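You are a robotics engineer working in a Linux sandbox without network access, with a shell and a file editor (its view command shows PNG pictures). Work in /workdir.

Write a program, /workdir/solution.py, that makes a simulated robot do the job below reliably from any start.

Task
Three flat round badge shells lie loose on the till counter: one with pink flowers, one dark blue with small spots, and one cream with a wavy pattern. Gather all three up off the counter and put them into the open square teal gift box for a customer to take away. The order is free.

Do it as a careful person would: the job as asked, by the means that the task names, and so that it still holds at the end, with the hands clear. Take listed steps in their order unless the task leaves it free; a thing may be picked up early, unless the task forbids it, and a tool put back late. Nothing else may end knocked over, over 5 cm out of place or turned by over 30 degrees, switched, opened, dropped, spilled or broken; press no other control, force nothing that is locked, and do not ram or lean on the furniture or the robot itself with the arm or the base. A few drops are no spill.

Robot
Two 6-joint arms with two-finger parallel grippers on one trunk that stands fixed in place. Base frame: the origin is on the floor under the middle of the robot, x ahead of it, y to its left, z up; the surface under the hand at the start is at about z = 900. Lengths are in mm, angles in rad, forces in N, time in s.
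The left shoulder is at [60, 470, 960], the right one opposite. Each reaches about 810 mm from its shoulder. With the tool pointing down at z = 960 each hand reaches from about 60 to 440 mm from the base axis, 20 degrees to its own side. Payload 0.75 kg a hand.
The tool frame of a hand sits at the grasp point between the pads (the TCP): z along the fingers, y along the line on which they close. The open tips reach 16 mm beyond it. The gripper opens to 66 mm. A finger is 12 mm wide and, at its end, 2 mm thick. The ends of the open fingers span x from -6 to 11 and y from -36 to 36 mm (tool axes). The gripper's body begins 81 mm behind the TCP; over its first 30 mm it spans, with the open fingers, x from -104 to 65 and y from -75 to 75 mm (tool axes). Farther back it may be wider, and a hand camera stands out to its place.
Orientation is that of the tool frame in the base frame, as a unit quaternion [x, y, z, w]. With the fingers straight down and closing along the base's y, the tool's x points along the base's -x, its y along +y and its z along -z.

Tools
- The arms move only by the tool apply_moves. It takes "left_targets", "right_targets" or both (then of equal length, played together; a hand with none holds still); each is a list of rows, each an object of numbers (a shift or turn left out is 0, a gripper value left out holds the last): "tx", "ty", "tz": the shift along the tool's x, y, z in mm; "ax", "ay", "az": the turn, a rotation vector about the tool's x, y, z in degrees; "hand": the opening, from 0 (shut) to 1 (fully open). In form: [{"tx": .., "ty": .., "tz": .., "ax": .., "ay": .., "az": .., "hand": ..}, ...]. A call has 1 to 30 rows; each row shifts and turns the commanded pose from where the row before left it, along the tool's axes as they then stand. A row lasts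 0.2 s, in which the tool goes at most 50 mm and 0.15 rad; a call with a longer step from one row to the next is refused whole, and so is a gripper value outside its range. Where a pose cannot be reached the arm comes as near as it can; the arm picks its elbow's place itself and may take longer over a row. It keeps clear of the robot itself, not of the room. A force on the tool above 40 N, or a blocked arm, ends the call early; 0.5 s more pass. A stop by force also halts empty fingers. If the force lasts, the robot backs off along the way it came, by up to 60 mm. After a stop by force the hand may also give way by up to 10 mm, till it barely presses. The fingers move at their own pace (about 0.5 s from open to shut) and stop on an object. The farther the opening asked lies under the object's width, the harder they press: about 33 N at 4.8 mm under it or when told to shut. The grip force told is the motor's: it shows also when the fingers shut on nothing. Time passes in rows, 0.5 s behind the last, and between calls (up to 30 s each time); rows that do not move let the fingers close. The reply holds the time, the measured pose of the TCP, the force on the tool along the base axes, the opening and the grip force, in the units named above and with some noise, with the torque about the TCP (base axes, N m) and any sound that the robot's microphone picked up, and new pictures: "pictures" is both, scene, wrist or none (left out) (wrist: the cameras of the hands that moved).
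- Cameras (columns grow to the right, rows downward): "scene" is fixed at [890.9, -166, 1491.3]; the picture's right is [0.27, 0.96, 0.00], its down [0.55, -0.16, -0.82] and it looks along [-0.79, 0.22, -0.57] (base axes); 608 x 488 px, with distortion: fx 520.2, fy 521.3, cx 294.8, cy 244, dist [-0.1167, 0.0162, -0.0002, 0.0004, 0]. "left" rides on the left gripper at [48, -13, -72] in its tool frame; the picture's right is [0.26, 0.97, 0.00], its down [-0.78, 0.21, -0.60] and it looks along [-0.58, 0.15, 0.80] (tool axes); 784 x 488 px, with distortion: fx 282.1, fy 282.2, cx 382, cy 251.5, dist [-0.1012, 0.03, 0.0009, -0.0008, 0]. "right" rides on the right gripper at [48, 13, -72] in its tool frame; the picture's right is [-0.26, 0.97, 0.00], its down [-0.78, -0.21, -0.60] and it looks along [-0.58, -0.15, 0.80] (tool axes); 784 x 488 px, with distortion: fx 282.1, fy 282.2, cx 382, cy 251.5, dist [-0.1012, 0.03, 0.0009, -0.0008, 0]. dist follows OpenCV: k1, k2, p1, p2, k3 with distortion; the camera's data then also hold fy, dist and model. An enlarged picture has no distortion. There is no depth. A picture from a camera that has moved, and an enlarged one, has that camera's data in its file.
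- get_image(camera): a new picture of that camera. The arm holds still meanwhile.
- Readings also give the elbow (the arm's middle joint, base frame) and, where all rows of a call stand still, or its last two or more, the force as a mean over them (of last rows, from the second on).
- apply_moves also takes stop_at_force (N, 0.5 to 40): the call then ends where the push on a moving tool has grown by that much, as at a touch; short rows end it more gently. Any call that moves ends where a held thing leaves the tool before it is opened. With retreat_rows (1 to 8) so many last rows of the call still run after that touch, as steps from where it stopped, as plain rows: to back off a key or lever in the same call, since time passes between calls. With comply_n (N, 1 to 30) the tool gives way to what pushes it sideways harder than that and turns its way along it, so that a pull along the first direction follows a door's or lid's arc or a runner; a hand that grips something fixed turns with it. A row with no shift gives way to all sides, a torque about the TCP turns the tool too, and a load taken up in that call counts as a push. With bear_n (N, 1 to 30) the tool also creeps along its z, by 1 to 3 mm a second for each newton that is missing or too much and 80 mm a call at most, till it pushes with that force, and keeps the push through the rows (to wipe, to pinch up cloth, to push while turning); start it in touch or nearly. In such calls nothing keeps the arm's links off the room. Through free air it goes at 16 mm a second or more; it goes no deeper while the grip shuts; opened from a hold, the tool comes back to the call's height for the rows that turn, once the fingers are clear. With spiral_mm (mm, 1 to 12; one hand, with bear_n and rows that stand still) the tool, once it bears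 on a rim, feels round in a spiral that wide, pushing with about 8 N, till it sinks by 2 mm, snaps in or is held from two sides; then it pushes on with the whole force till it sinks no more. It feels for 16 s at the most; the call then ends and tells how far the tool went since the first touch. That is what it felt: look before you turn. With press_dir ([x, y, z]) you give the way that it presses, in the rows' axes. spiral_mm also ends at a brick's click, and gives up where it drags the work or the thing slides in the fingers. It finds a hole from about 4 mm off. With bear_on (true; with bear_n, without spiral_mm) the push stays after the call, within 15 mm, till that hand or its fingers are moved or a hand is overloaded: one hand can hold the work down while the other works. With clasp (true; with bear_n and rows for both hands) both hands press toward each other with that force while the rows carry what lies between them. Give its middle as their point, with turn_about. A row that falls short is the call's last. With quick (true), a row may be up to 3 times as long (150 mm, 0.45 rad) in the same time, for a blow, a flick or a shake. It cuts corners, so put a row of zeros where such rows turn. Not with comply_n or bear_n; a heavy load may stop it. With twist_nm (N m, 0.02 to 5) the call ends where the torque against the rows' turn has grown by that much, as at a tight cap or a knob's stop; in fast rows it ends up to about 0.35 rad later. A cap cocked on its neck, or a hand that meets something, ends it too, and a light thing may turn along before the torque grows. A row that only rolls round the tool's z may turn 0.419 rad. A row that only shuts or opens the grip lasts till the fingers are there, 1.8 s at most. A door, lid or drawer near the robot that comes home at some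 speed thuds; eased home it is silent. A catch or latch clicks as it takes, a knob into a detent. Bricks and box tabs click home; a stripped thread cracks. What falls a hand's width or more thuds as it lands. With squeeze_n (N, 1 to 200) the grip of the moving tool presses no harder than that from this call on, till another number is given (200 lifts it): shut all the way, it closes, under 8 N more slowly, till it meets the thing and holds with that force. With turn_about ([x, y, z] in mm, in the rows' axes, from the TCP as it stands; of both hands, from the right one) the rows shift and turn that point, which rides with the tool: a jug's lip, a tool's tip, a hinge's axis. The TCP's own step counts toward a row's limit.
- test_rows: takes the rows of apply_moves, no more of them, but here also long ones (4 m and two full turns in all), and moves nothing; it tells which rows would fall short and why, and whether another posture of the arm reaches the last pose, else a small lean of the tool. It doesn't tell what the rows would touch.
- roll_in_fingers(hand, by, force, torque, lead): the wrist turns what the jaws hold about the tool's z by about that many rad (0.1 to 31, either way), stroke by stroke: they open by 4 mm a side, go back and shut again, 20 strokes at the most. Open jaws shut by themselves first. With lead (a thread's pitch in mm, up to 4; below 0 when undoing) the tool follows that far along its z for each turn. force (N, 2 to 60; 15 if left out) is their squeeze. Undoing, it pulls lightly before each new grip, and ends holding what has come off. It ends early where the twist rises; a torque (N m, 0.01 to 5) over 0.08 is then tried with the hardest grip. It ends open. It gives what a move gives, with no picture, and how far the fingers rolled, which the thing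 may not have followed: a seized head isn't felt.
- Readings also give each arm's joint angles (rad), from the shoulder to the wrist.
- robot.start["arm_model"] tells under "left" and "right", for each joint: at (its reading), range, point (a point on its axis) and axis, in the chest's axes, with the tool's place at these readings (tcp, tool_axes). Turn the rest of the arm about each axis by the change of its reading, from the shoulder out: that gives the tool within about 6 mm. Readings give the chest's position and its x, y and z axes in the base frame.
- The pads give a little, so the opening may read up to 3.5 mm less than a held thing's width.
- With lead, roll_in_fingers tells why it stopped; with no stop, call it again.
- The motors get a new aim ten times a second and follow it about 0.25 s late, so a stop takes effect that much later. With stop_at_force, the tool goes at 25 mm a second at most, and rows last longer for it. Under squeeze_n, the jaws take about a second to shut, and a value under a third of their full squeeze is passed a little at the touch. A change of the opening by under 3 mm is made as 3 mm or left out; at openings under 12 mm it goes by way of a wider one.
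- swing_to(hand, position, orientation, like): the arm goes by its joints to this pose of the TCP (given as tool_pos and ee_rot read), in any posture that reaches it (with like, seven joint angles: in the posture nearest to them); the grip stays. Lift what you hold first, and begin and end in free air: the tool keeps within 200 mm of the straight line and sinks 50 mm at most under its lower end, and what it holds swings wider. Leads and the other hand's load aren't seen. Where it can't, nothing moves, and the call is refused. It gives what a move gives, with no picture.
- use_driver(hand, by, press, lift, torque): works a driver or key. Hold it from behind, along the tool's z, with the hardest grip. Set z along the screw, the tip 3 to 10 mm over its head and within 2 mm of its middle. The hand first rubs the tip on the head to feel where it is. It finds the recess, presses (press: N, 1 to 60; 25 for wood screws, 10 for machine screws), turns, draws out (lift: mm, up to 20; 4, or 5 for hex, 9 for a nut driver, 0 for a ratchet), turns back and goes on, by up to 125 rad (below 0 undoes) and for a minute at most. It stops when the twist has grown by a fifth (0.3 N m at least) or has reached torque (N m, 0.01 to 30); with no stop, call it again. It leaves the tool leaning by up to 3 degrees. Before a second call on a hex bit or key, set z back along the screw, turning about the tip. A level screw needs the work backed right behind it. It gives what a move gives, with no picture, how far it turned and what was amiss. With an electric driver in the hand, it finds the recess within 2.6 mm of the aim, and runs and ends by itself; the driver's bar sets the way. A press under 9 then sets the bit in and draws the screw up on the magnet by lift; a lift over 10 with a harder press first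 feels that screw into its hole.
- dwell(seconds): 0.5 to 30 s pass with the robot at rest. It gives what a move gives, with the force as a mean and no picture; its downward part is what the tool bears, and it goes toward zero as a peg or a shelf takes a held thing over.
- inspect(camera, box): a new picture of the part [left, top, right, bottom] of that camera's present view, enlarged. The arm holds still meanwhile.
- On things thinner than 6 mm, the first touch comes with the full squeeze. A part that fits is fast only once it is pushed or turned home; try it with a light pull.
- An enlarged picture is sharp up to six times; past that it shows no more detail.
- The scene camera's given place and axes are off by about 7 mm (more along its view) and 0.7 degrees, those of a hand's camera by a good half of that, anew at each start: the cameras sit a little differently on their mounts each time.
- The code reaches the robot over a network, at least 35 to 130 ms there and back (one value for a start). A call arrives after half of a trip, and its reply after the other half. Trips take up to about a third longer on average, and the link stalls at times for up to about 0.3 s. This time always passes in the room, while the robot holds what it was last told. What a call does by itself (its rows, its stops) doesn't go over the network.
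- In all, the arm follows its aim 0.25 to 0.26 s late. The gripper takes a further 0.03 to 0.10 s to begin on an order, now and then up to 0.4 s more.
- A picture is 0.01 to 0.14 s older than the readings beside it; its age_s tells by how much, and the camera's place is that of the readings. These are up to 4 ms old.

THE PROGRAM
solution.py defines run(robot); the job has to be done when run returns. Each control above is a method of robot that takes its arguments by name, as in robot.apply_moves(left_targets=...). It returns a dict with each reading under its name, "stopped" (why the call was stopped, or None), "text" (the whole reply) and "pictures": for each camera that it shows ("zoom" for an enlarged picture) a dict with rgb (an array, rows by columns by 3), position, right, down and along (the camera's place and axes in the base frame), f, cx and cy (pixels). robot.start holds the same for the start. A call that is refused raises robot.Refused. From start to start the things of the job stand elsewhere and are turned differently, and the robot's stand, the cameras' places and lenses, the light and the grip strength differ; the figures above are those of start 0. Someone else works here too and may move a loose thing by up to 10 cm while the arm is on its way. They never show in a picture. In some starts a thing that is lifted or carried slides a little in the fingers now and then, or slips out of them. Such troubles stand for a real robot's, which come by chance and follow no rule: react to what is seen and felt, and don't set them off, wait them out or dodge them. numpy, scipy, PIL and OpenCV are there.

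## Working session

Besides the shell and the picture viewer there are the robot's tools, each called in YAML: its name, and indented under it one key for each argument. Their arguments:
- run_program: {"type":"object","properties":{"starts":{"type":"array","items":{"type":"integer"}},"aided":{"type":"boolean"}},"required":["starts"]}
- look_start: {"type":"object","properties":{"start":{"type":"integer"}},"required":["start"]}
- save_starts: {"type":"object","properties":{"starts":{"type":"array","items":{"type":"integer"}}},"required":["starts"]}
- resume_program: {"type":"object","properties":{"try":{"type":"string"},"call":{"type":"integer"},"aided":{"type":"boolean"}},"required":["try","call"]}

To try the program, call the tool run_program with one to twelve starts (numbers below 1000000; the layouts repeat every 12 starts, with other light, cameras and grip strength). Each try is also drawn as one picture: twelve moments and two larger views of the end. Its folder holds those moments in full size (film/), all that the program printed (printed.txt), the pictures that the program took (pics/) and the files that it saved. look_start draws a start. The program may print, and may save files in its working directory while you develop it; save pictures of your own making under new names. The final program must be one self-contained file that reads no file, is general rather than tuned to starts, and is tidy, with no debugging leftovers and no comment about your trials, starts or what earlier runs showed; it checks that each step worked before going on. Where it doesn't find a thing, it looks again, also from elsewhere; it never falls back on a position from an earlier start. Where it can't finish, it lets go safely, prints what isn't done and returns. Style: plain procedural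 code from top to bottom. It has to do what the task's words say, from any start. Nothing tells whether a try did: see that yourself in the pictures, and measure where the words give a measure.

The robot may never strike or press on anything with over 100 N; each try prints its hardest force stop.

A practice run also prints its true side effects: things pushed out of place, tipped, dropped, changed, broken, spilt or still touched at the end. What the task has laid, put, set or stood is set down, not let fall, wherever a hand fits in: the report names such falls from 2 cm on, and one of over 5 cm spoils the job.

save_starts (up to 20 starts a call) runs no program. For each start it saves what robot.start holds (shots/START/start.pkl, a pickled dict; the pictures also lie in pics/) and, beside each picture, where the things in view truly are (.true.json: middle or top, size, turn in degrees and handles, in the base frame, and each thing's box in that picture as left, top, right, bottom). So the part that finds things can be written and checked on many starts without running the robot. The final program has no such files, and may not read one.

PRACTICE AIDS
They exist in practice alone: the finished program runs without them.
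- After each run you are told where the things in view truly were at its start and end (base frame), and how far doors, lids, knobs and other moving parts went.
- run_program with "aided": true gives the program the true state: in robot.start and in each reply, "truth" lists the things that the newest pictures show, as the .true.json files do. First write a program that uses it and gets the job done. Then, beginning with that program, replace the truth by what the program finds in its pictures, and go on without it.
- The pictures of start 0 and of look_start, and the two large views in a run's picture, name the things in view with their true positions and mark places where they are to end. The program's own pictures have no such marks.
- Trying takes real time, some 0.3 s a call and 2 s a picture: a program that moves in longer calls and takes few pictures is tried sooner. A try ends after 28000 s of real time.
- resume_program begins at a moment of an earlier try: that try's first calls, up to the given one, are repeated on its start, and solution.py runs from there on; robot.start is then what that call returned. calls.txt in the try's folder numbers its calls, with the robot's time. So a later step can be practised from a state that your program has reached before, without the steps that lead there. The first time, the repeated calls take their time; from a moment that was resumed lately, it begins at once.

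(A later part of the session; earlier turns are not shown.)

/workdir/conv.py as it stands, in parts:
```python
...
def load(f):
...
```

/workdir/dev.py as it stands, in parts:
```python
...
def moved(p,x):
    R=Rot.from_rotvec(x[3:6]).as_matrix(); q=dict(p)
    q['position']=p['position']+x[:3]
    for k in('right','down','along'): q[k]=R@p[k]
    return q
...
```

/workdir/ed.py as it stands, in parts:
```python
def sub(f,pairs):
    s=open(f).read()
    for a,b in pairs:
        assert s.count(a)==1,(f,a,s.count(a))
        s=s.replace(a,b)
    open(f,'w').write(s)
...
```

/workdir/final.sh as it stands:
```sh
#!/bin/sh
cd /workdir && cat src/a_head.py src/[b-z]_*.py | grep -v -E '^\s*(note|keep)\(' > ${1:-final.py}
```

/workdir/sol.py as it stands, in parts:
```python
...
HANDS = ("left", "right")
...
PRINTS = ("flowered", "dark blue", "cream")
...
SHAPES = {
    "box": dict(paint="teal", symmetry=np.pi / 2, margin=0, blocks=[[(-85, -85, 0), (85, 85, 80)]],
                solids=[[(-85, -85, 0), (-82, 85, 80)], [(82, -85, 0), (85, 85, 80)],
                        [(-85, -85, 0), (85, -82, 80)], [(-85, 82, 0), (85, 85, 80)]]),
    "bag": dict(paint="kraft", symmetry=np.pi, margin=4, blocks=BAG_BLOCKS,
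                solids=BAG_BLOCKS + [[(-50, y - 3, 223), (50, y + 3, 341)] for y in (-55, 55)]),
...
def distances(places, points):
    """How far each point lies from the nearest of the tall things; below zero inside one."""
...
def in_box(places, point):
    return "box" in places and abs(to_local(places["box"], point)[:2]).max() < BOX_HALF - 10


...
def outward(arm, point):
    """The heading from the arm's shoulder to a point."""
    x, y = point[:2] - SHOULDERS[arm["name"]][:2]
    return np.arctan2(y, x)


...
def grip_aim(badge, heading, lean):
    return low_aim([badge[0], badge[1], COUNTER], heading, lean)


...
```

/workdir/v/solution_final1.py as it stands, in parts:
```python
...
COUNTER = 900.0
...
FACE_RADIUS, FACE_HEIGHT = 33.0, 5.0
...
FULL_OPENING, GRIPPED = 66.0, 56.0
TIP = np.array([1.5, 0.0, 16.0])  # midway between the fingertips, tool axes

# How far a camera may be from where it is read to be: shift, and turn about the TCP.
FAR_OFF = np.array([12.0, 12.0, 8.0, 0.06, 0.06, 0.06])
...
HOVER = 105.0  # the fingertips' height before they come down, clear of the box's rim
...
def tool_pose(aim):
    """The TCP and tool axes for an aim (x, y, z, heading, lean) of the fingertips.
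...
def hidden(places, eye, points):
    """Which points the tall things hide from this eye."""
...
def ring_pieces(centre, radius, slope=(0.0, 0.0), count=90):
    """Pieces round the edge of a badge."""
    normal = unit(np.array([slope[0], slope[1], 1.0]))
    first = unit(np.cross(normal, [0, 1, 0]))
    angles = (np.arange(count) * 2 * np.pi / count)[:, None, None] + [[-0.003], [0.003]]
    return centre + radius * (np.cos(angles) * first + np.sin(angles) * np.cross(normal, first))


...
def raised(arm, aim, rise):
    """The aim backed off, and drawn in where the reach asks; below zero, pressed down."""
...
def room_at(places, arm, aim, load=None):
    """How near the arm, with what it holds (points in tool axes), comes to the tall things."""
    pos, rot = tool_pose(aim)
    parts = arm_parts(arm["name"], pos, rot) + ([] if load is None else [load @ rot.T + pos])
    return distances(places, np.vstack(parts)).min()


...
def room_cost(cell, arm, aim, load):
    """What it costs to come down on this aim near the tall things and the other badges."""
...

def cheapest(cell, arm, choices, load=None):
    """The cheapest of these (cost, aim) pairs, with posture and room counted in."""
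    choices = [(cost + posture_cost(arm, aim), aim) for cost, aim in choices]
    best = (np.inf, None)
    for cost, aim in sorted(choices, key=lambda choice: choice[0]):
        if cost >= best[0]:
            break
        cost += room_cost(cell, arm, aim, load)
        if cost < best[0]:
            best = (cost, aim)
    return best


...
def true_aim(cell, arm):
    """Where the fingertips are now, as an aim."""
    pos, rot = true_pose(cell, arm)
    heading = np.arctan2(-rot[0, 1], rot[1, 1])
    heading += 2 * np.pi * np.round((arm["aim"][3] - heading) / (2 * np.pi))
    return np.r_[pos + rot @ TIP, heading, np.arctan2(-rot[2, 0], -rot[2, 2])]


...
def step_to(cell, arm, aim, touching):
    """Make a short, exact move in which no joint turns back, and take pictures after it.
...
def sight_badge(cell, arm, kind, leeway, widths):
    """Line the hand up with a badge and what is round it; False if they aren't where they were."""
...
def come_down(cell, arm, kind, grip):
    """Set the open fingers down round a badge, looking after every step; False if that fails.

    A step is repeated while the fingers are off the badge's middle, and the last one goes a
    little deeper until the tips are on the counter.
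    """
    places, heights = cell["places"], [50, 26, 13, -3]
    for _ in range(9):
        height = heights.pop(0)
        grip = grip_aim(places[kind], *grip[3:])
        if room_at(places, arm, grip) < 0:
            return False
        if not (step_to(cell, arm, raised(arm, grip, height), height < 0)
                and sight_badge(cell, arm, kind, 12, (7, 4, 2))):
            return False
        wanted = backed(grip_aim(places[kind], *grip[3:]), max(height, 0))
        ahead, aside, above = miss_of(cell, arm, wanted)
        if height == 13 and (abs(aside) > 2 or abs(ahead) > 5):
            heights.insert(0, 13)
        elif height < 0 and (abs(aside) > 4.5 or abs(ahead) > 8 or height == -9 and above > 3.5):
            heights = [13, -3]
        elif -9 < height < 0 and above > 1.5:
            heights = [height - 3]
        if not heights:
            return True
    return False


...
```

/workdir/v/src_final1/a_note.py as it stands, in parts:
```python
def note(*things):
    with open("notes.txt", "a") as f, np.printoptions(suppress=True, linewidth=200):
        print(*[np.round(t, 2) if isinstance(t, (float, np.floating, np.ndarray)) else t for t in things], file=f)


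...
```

View /workdir/v/t.png

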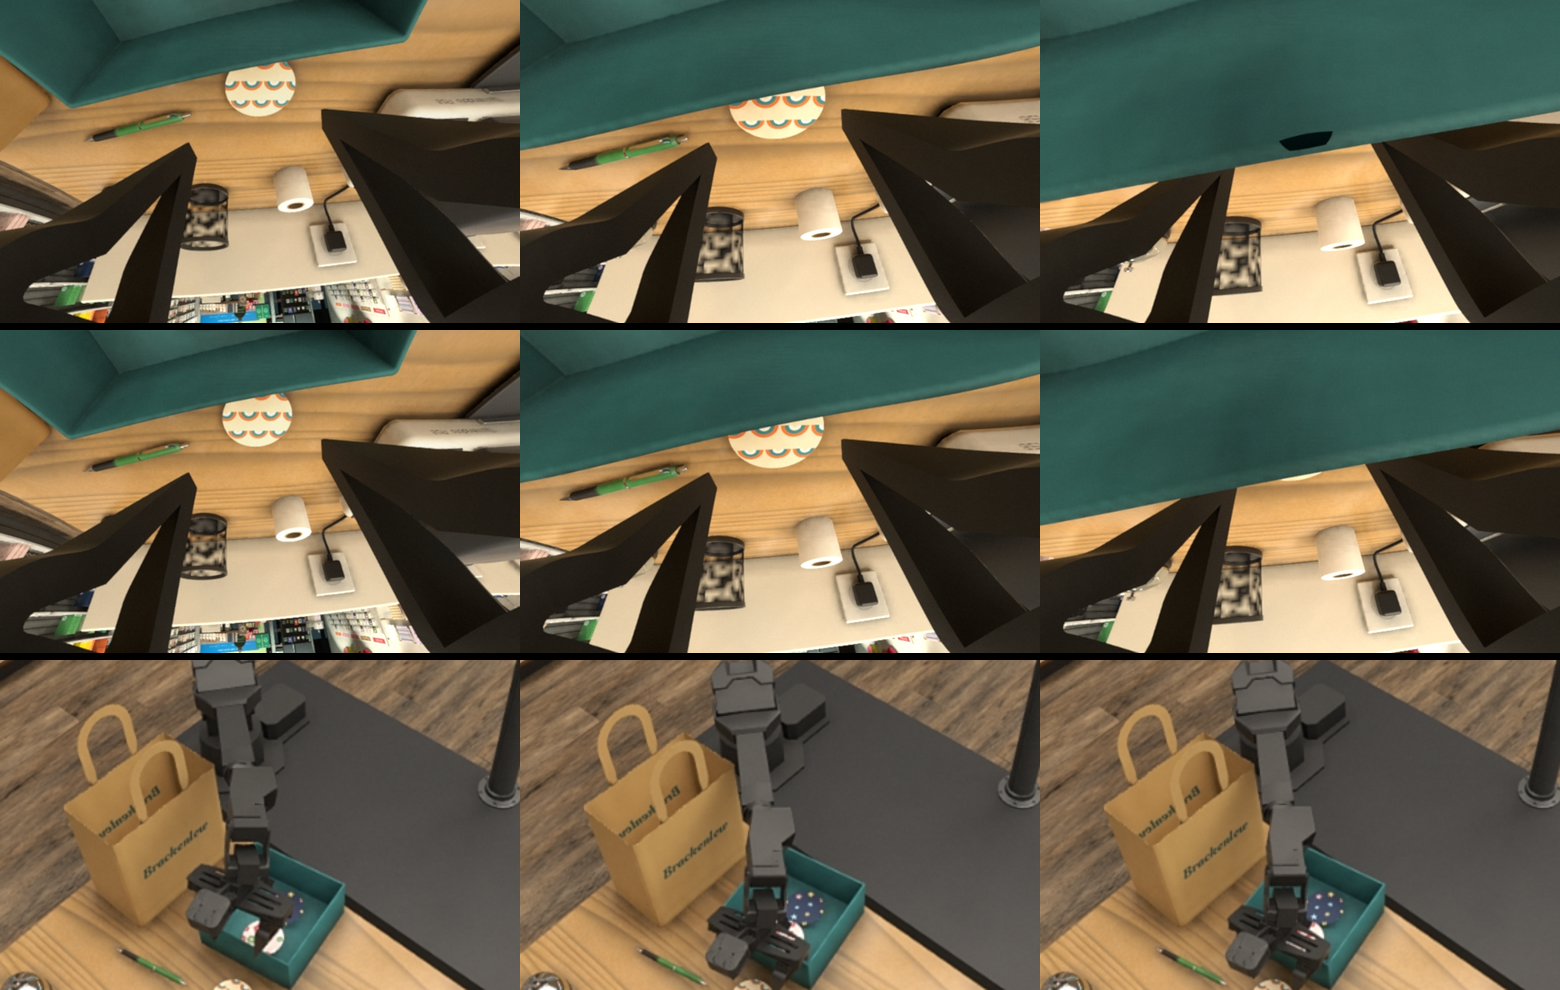

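```bash
cd /workdir && python - <<'E'
from ed import *
sub('src/a_head.py',[('''TIP = np.array([1.5, 0.0, 16.0])  # midway between the fingertips, tool axes
''','''TIP = np.array([1.5, 0.0, 16.0])  # midway between the fingertips, tool axes
EYES = {"left": np.array([48.0, -13.0, -72.0]), "right": np.array([48.0, 13.0, -72.0])}
''')])
sub('src/f_plan.py',[('''def cheapest(cell, arm, choices, load=None):
    """The cheapest of these (cost, aim) pairs, with posture and room counted in."""
''','''def screened(places, arm, aim, badge):
    """Whether the tall things hide too much of a badge from the hand's camera at this aim."""
    pos, rot = tool_pose(aim)
    rim = ring_pieces(np.r_[badge[:2], COUNTER + FACE_HEIGHT], FACE_RADIUS, count=30)[:, 0]
    return hidden(places, pos + rot @ EYES[arm["name"]], rim).mean() > 0.42


def sight_cost(cell, arm, grip):
    """What it costs to lose sight of the badge on the way down to a grip."""
    return sum(cost for rise, cost in ((HOVER, np.inf), (50, 40), (26, 10), (13, 5))
               if screened(cell["places"], arm, raised(arm, grip, rise), grip))


def cheapest(cell, arm, choices, load=None):
    """The cheapest of these (cost, aim) pairs, with posture, room and sight counted in."""
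'''),
('''        cost += room_cost(cell, arm, aim, load)
''','''        cost += room_cost(cell, arm, aim, load)
        if cost < best[0] and load is None:
            cost += sight_cost(cell, arm, aim)
''')])
sub('src/h_job.py',[('''    little deeper until the tips are on the counter.
''','''    little deeper until the tips are on the counter. Where a wall comes between the camera and
    the badge, the hand goes on by its last sight of it.
'''),
('''        if room_at(places, arm, grip) < 0:
            note("NO ROOM")
            return False
        if not (step_to(cell, arm, raised(arm, grip, height), height < 0)
                and sight_badge(cell, arm, kind, 12, (7, 4, 2))):
            return False
''','''        if room_at(places, arm, grip) < -2:
            note("NO ROOM")
            return False
        if not step_to(cell, arm, raised(arm, grip, height), height < 0):
            return False
        if not (screened(places, arm, true_aim(cell, arm), grip)
                or sight_badge(cell, arm, kind, 12, (7, 4, 2))):
            return False
''')])
E
./build.sh && ./build.sh solution.py && python t29.py 24 27 30 33 | grep -v ' s$' > v/plan_after.txt; diff v/plan_before.txt v/plan_after.txt && echo same plans
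```

```text
same plans
```

resume_program:
  try: "017_start201"
  call: 64

```text
start 201: the program ran to its end; ended at 244 s after 30 calls; force stops 0; side effects: none; picture: runs/018_start201/film.png
truly, at the start (base frame, mm): badge blank middle [262.0, 178.0, 903.0], turned -88.0 degrees; open gift box middle [339.0, -99.0, 940.0], turned 10.0 degrees; badge blank middle [390.0, 60.0, 903.0], turned -90.0 degrees; badge blank middle [470.0, 40.0, 903.0], turned -90.0 degrees; paper carrier bag middle [380.0, -320.0, 1016.0]; order card middle [300.0, 260.0, 900.0], turned -90.0 degrees; receipt printer lid middle [545.0, 205.0, 1004.0], turned to -0.0 degrees (shut 0.0, open 95.0); receipt printer middle [493.0, 170.0, 939.0], turned -90.0 degrees; gift card middle [264.0, 420.0, 930.0], turned -90.0 degrees; gift card middle [286.0, 420.0, 930.0], turned -90.0 degrees; gift card holder middle [275.0, 420.0, 911.0], turned -90.0 degrees; card terminal middle [430.0, 420.0, 935.0], turned -90.0 degrees; pen middle [520.0, -200.0, 905.0], turned -78.0 degrees
truly, at the end (base frame, mm): badge blank middle [366.0, -94.0, 907.0], turned -150.0 degrees; open gift box middle [336.0, -99.0, 940.0], turned 10.0 degrees; badge blank middle [302.0, -109.0, 907.0], turned -146.0 degrees; badge blank middle [331.0, -72.0, 914.0], turned -5.0 degrees; paper carrier bag middle [380.0, -320.0, 1016.0]; order card middle [300.0, 260.0, 900.0], turned -90.0 degrees; receipt printer lid middle [545.0, 205.0, 1004.0], turned to -0.0 degrees (shut 0.0, open 95.0); gift card middle [264.0, 420.0, 930.0], turned -90.0 degrees; gift card middle [286.0, 420.0, 930.0], turned -90.0 degrees; receipt printer middle [493.0, 170.0, 939.0], turned -90.0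 degrees; gift card holder middle [275.0, 420.0, 911.0], turned -90.0 degrees; pen middle [520.0, -200.0, 905.0], turned -78.0 degrees; card terminal middle [430.0, 420.0, 935.0], turned -90.0 degrees
truly, parts that move: receipt printer lid turns from 0 (shut) to 95 (open) degrees: -0 at the start, -0 to -0 on the way, -0 at the end; till rolls drawer slides from 0 (shut) to 390 (open) mm: 0 at the start, 0 to 0 on the way, 0 at the end; string drawer slides from 0 (shut) to 390 (open) mm: 0 at the start, 0 to 0 on the way, 0 at the end
All three badge shells lie in the gift box.
```

```bash
cd /workdir && grep -v -E "^(kept|disc|thing|refit|route)" runs/018_start201/notes.txt | sed -n '/SURVEY/,/GRIP/p' | cut -c1-220 | head -40
```

```text
SURVEY True 34 {'printer': [553.49, 164.78, -0.01], 'box': [340.72, -104.36, 0.16], 'cream': [483.04, -63.91, 905.0], 'bag': [380.36, -326.57, 3.13]} [('flowered', [27.0, 0.0, 8.0]), ('dark blue', [-37.0, -2.0, 8.0])]
grip cream right 184.35 [483.87 -63.71 901.71  13.83  20.  ]
   box 197.91
grip cream left inf False
JOB cream right [483.87 -63.71 901.71  13.83  20.  ] True
  at left [ 150.  320. 1180.  -52.    6.] off [-2.7  5.   1.7  0.   1.1] lag [  1.  14.   5.   0. -10.  -4.] [0 1 0 1 0 0] F [ 4. -7.  9.] t 202.7
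  at right [ 447.  -73. 1007.   14.   20.] off [0.4 1.  0.4 0.2 0.3] lag [ 6.  1. 19.  2.  7.  4.] [1 0 1 1 1 1] F [-16. -18.  -7.] t 206.3
align right [ 3.  -0.2 -3.1 -0.5  0.1  1. ] [0.9  0.78] | box 0.90 [149  58] [-0.1 -1.7  0.1]; prin 0.80 [102  20] [ 0.1 -1.1 -0.1]; crea 0.86 [90 70] [-0.8 -1.2  0. ];
  at right [465. -69. 952.  14.  20.] off [ 0.4 -0.5 -3.3 -0.2  0.1] lag [ 4.  2.  3. -1.  2.  2.] [1 0 0 1 1 0] F [2. 3. 7.] t 208.6
MISS 50 [ 0.32 -0.59 -3.27] roll -0.17 room 2.55
  at right [474. -67. 928.  14.  20.] off [-0.8  0.1 -1.   0.2 -0.2] lag [ 3. -0.  7.  3. -1.  0.] [1 0 0 0 1 1] F [0. 2. 6.] t 210.0
MISS 26 [-0.79  0.34 -0.99] roll 0.26 room 2.55
  at right [478. -66. 915.  14.  20.] off [-0.7  1.  -1.9  0.  -0.6] lag [ 3.  8. 10.  8.  9. -4.] [1 0 1 1 1 0] F [-16. -18.  -2.] t 211.2
MISS 13 [-0.46  1.17 -1.92] roll 0.09 room 2.55
  at right [483. -65. 899.  14.  20.] off [2.1 2.  3.9 0.3 0.5] lag [  4.   9. -10.   4.  12.  -7.] [1 0 0 1 1 0] F [2. 4. 7.] t 212.4
MISS -3 [2.47 1.42 0.86] roll 0.04 room 2.55
GRIP 56.0
SURVEY True 43 {'printer': [558.07, 165.52, -0.01], 'box': [341.19, -104.7, 0.17], 'bag': [382.59, -327.1, 3.13]} [('flowered', [27.0, 0.0, 8.0]), ('dark blue', [-37.0, -2.0, 8.0]), ('cream', [1.0, 33.0, 15.0])]
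```

```bash
cd /workdir && cat > t38.py <<'E'
# share of moved-badge places without a grip, for several lean ranges
import os; os.environ['OMP_NUM_THREADS']=os.environ['OPENBLAS_NUM_THREADS']='1'
from dev import *
import sol,sys,copy
from sol import *
from multiprocessing import Pool
sol.note=lambda *a:0
cv2.setNumThreads(1)
C=pickle.load(open('v/cells.pkl','rb'))
def plan(c,arm,p,leans):
    return cheapest(c,arm,[(0,grip_aim(p,outward(arm,p)+s,l)) for s in np.radians(np.arange(-165,166,7.5)) for l in np.radians(leans)])
def job(a):
    n,p=a; c=copy.deepcopy(C[n])
    for k in PRINTS: c['places'].pop(k)
    out=[]
    for leans in (np.arange(-10,46,5),np.arange(-35,-14,5),[50]):
        r=min(((*plan(c,c[h],p,leans),h) for h in HANDS),key=lambda r:r[0]); out.append(r)
        if out[0][0]<25: break
    gap={k:distances({k:c['places'][k]},p+[0,0,3])+SHAPES[k]['margin']-29 for k in('box','printer')}
    return n,p,gap,out
if __name__=='__main__':
    rng=np.random.default_rng(0); J=[]
    for n,c in C.items():
        k=0
        while k<25:
            a=rng.uniform(0,6.283); p=c['places']['cream']+rng.uniform(50,100)*np.array([np.cos(a),np.sin(a),0])
            if distances(c['places'],p+[0,0,3])<31 or in_box(c['places'],p): continue
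            J.append((n,p)); k+=1
    R=Pool().map(job,J,4); pickle.dump(R,open('v/moved.pkl','wb'))
    for g in (0,10,20):
        S=[r for r in R if min(r[2].values())>g]
        for lim in (np.inf,100):
            print('gap>',g,len(S),'cost>=',lim,[round(np.mean([min(o[0] for i,o in enumerate(r[3]) if i in use)>=lim for r in S]),3) for use in((0,),(0,1),(0,2),(0,1,2))])
E
time python t38.py
```

```text
gap> 0 300 cost>= inf [np.float64(0.107), np.float64(0.103), np.float64(0.103), np.float64(0.1)]
gap> 0 300 cost>= 100 [np.float64(0.163), np.float64(0.16), np.float64(0.157), np.float64(0.153)]
gap> 10 279 cost>= inf [np.float64(0.079), np.float64(0.079), np.float64(0.075), np.float64(0.075)]
gap> 10 279 cost>= 100 [np.float64(0.133), np.float64(0.129), np.float64(0.125), np.float64(0.122)]
gap> 20 237 cost>= inf [np.float64(0.038), np.float64(0.038), np.float64(0.034), np.float64(0.034)]
gap> 20 237 cost>= 100 [np.float64(0.093), np.float64(0.089), np.float64(0.084), np.float64(0.08)]
real	0m53.954s
user	1m46.312s
sys	0m0.093s
```

```bash
cd /workdir && python - <<'E'
import pickle,numpy as np
for n,p,gap,out in sorted(pickle.load(open('v/moved.pkl','rb')),key=lambda r:r[1][1]):
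    if out[0][0]>150: print(n,p[:2].round(),{k[:3]:round(float(v)) for k,v in gap.items()},[o[0] if np.isinf(o[0]) else round(o[0]) for o in out])
E
```

```text
29 [495. -71.] {'box': 18, 'pri': 129} [inf, inf, inf]
26 [486. -68.] {'box': 28, 'pri': 116} [159, inf, inf]
26 [463. -60.] {'box': 6, 'pri': 110} [inf, 130, inf]
33 [466. -57.] {'box': 17, 'pri': 105} [inf, inf, inf]
24 [439. -38.] {'box': 9, 'pri': 95} [inf, inf, inf]
33 [463. -37.] {'box': 16, 'pri': 86} [inf, inf, inf]
24 [433. -34.] {'box': 3, 'pri': 94} [inf, inf, inf]
33 [460. -32.] {'box': 14, 'pri': 82} [inf, inf, inf]
33 [449. -27.] {'box': 4, 'pri': 80} [inf, inf, inf]
24 [446. -26.] {'box': 17, 'pri': 82} [158, inf, inf]
33 [474. -22.] {'box': 30, 'pri': 70} [184, 108, inf]
35 [555.  -5.] {'box': 159, 'pri': 10} [154, inf, inf]
25 [561.  -1.] {'box': 116, 'pri': 54} [151, inf, inf]
26 [564.  -0.] {'box': 119, 'pri': 47} [152, inf, 98]
29 [557.  12.] {'box': 106, 'pri': 45} [151, inf, 129]
29 [570.  12.] {'box': 117, 'pri': 45} [154, inf, inf]
24 [541.  15.] {'box': 119, 'pri': 35} [inf, inf, inf]
33 [545.  19.] {'box': 107, 'pri': 29} [inf, inf, inf]
33 [523.  20.] {'box': 86, 'pri': 28} [inf, inf, inf]
25 [539.  25.] {'box': 116, 'pri': 28} [153, inf, 129]
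25 [549.  26.] {'box': 123, 'pri': 27} [inf, inf, 156]
33 [527.  26.] {'box': 91, 'pri': 22} [inf, inf, inf]
33 [545.  28.] {'box': 109, 'pri': 20} [inf, inf, inf]
26 [555.  30.] {'box': 124, 'pri': 18} [inf, inf, inf]
25 [570.  31.] {'box': 142, 'pri': 22} [inf, inf, inf]
26 [535.  33.] {'box': 109, 'pri': 15} [inf, inf, inf]
24 [571.  36.] {'box': 152, 'pri': 15} [inf, inf, inf]
29 [536.  37.] {'box': 108, 'pri': 21} [inf, inf, inf]
31 [562.  39.] {'box': 131, 'pri': 13} [inf, inf, inf]
28 [540.  39.] {'box': 134, 'pri': 14} [inf, inf, inf]
32 [534.  40.] {'box': 150, 'pri': 8} [inf, inf, inf]
32 [561.  41.] {'box': 175, 'pri': 7} [inf, inf, inf]
29 [524.  45.] {'box': 106, 'pri': 13} [inf, inf, inf]
31 [547.  45.] {'box': 122, 'pri': 7} [inf, inf, inf]
25 [541.  46.] {'box': 133, 'pri': 7} [inf, inf, inf]
28 [558.  47.] {'box': 152, 'pri': 6} [inf, inf, inf]
29 [520.  50.] {'box': 109, 'pri': 7} [inf, inf, inf]
34 [605.  58.] {'box': 152, 'pri': 36} [inf, inf, inf]
34 [593.  72.] {'box': 145, 'pri': 22} [inf, inf, inf]
34 [593.  76.] {'box': 146, 'pri': 18} [inf, inf, inf]
34 [618.  77.] {'box': 170, 'pri': 18} [inf, inf, inf]
```

```bash
cd /workdir && ./final.sh && awk 'length>100{print FILENAME": "NR}' final.py; grep -n -i -E "note\(|keep\(|pickle|open\(" final.py; cp final.py solution.py && cp final.py v/solution_final2.py && cp -r src v/src_final2 && python -c "import solution" && diff v/solution_final1.py solution.py | wc -l
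```

```text
40
```

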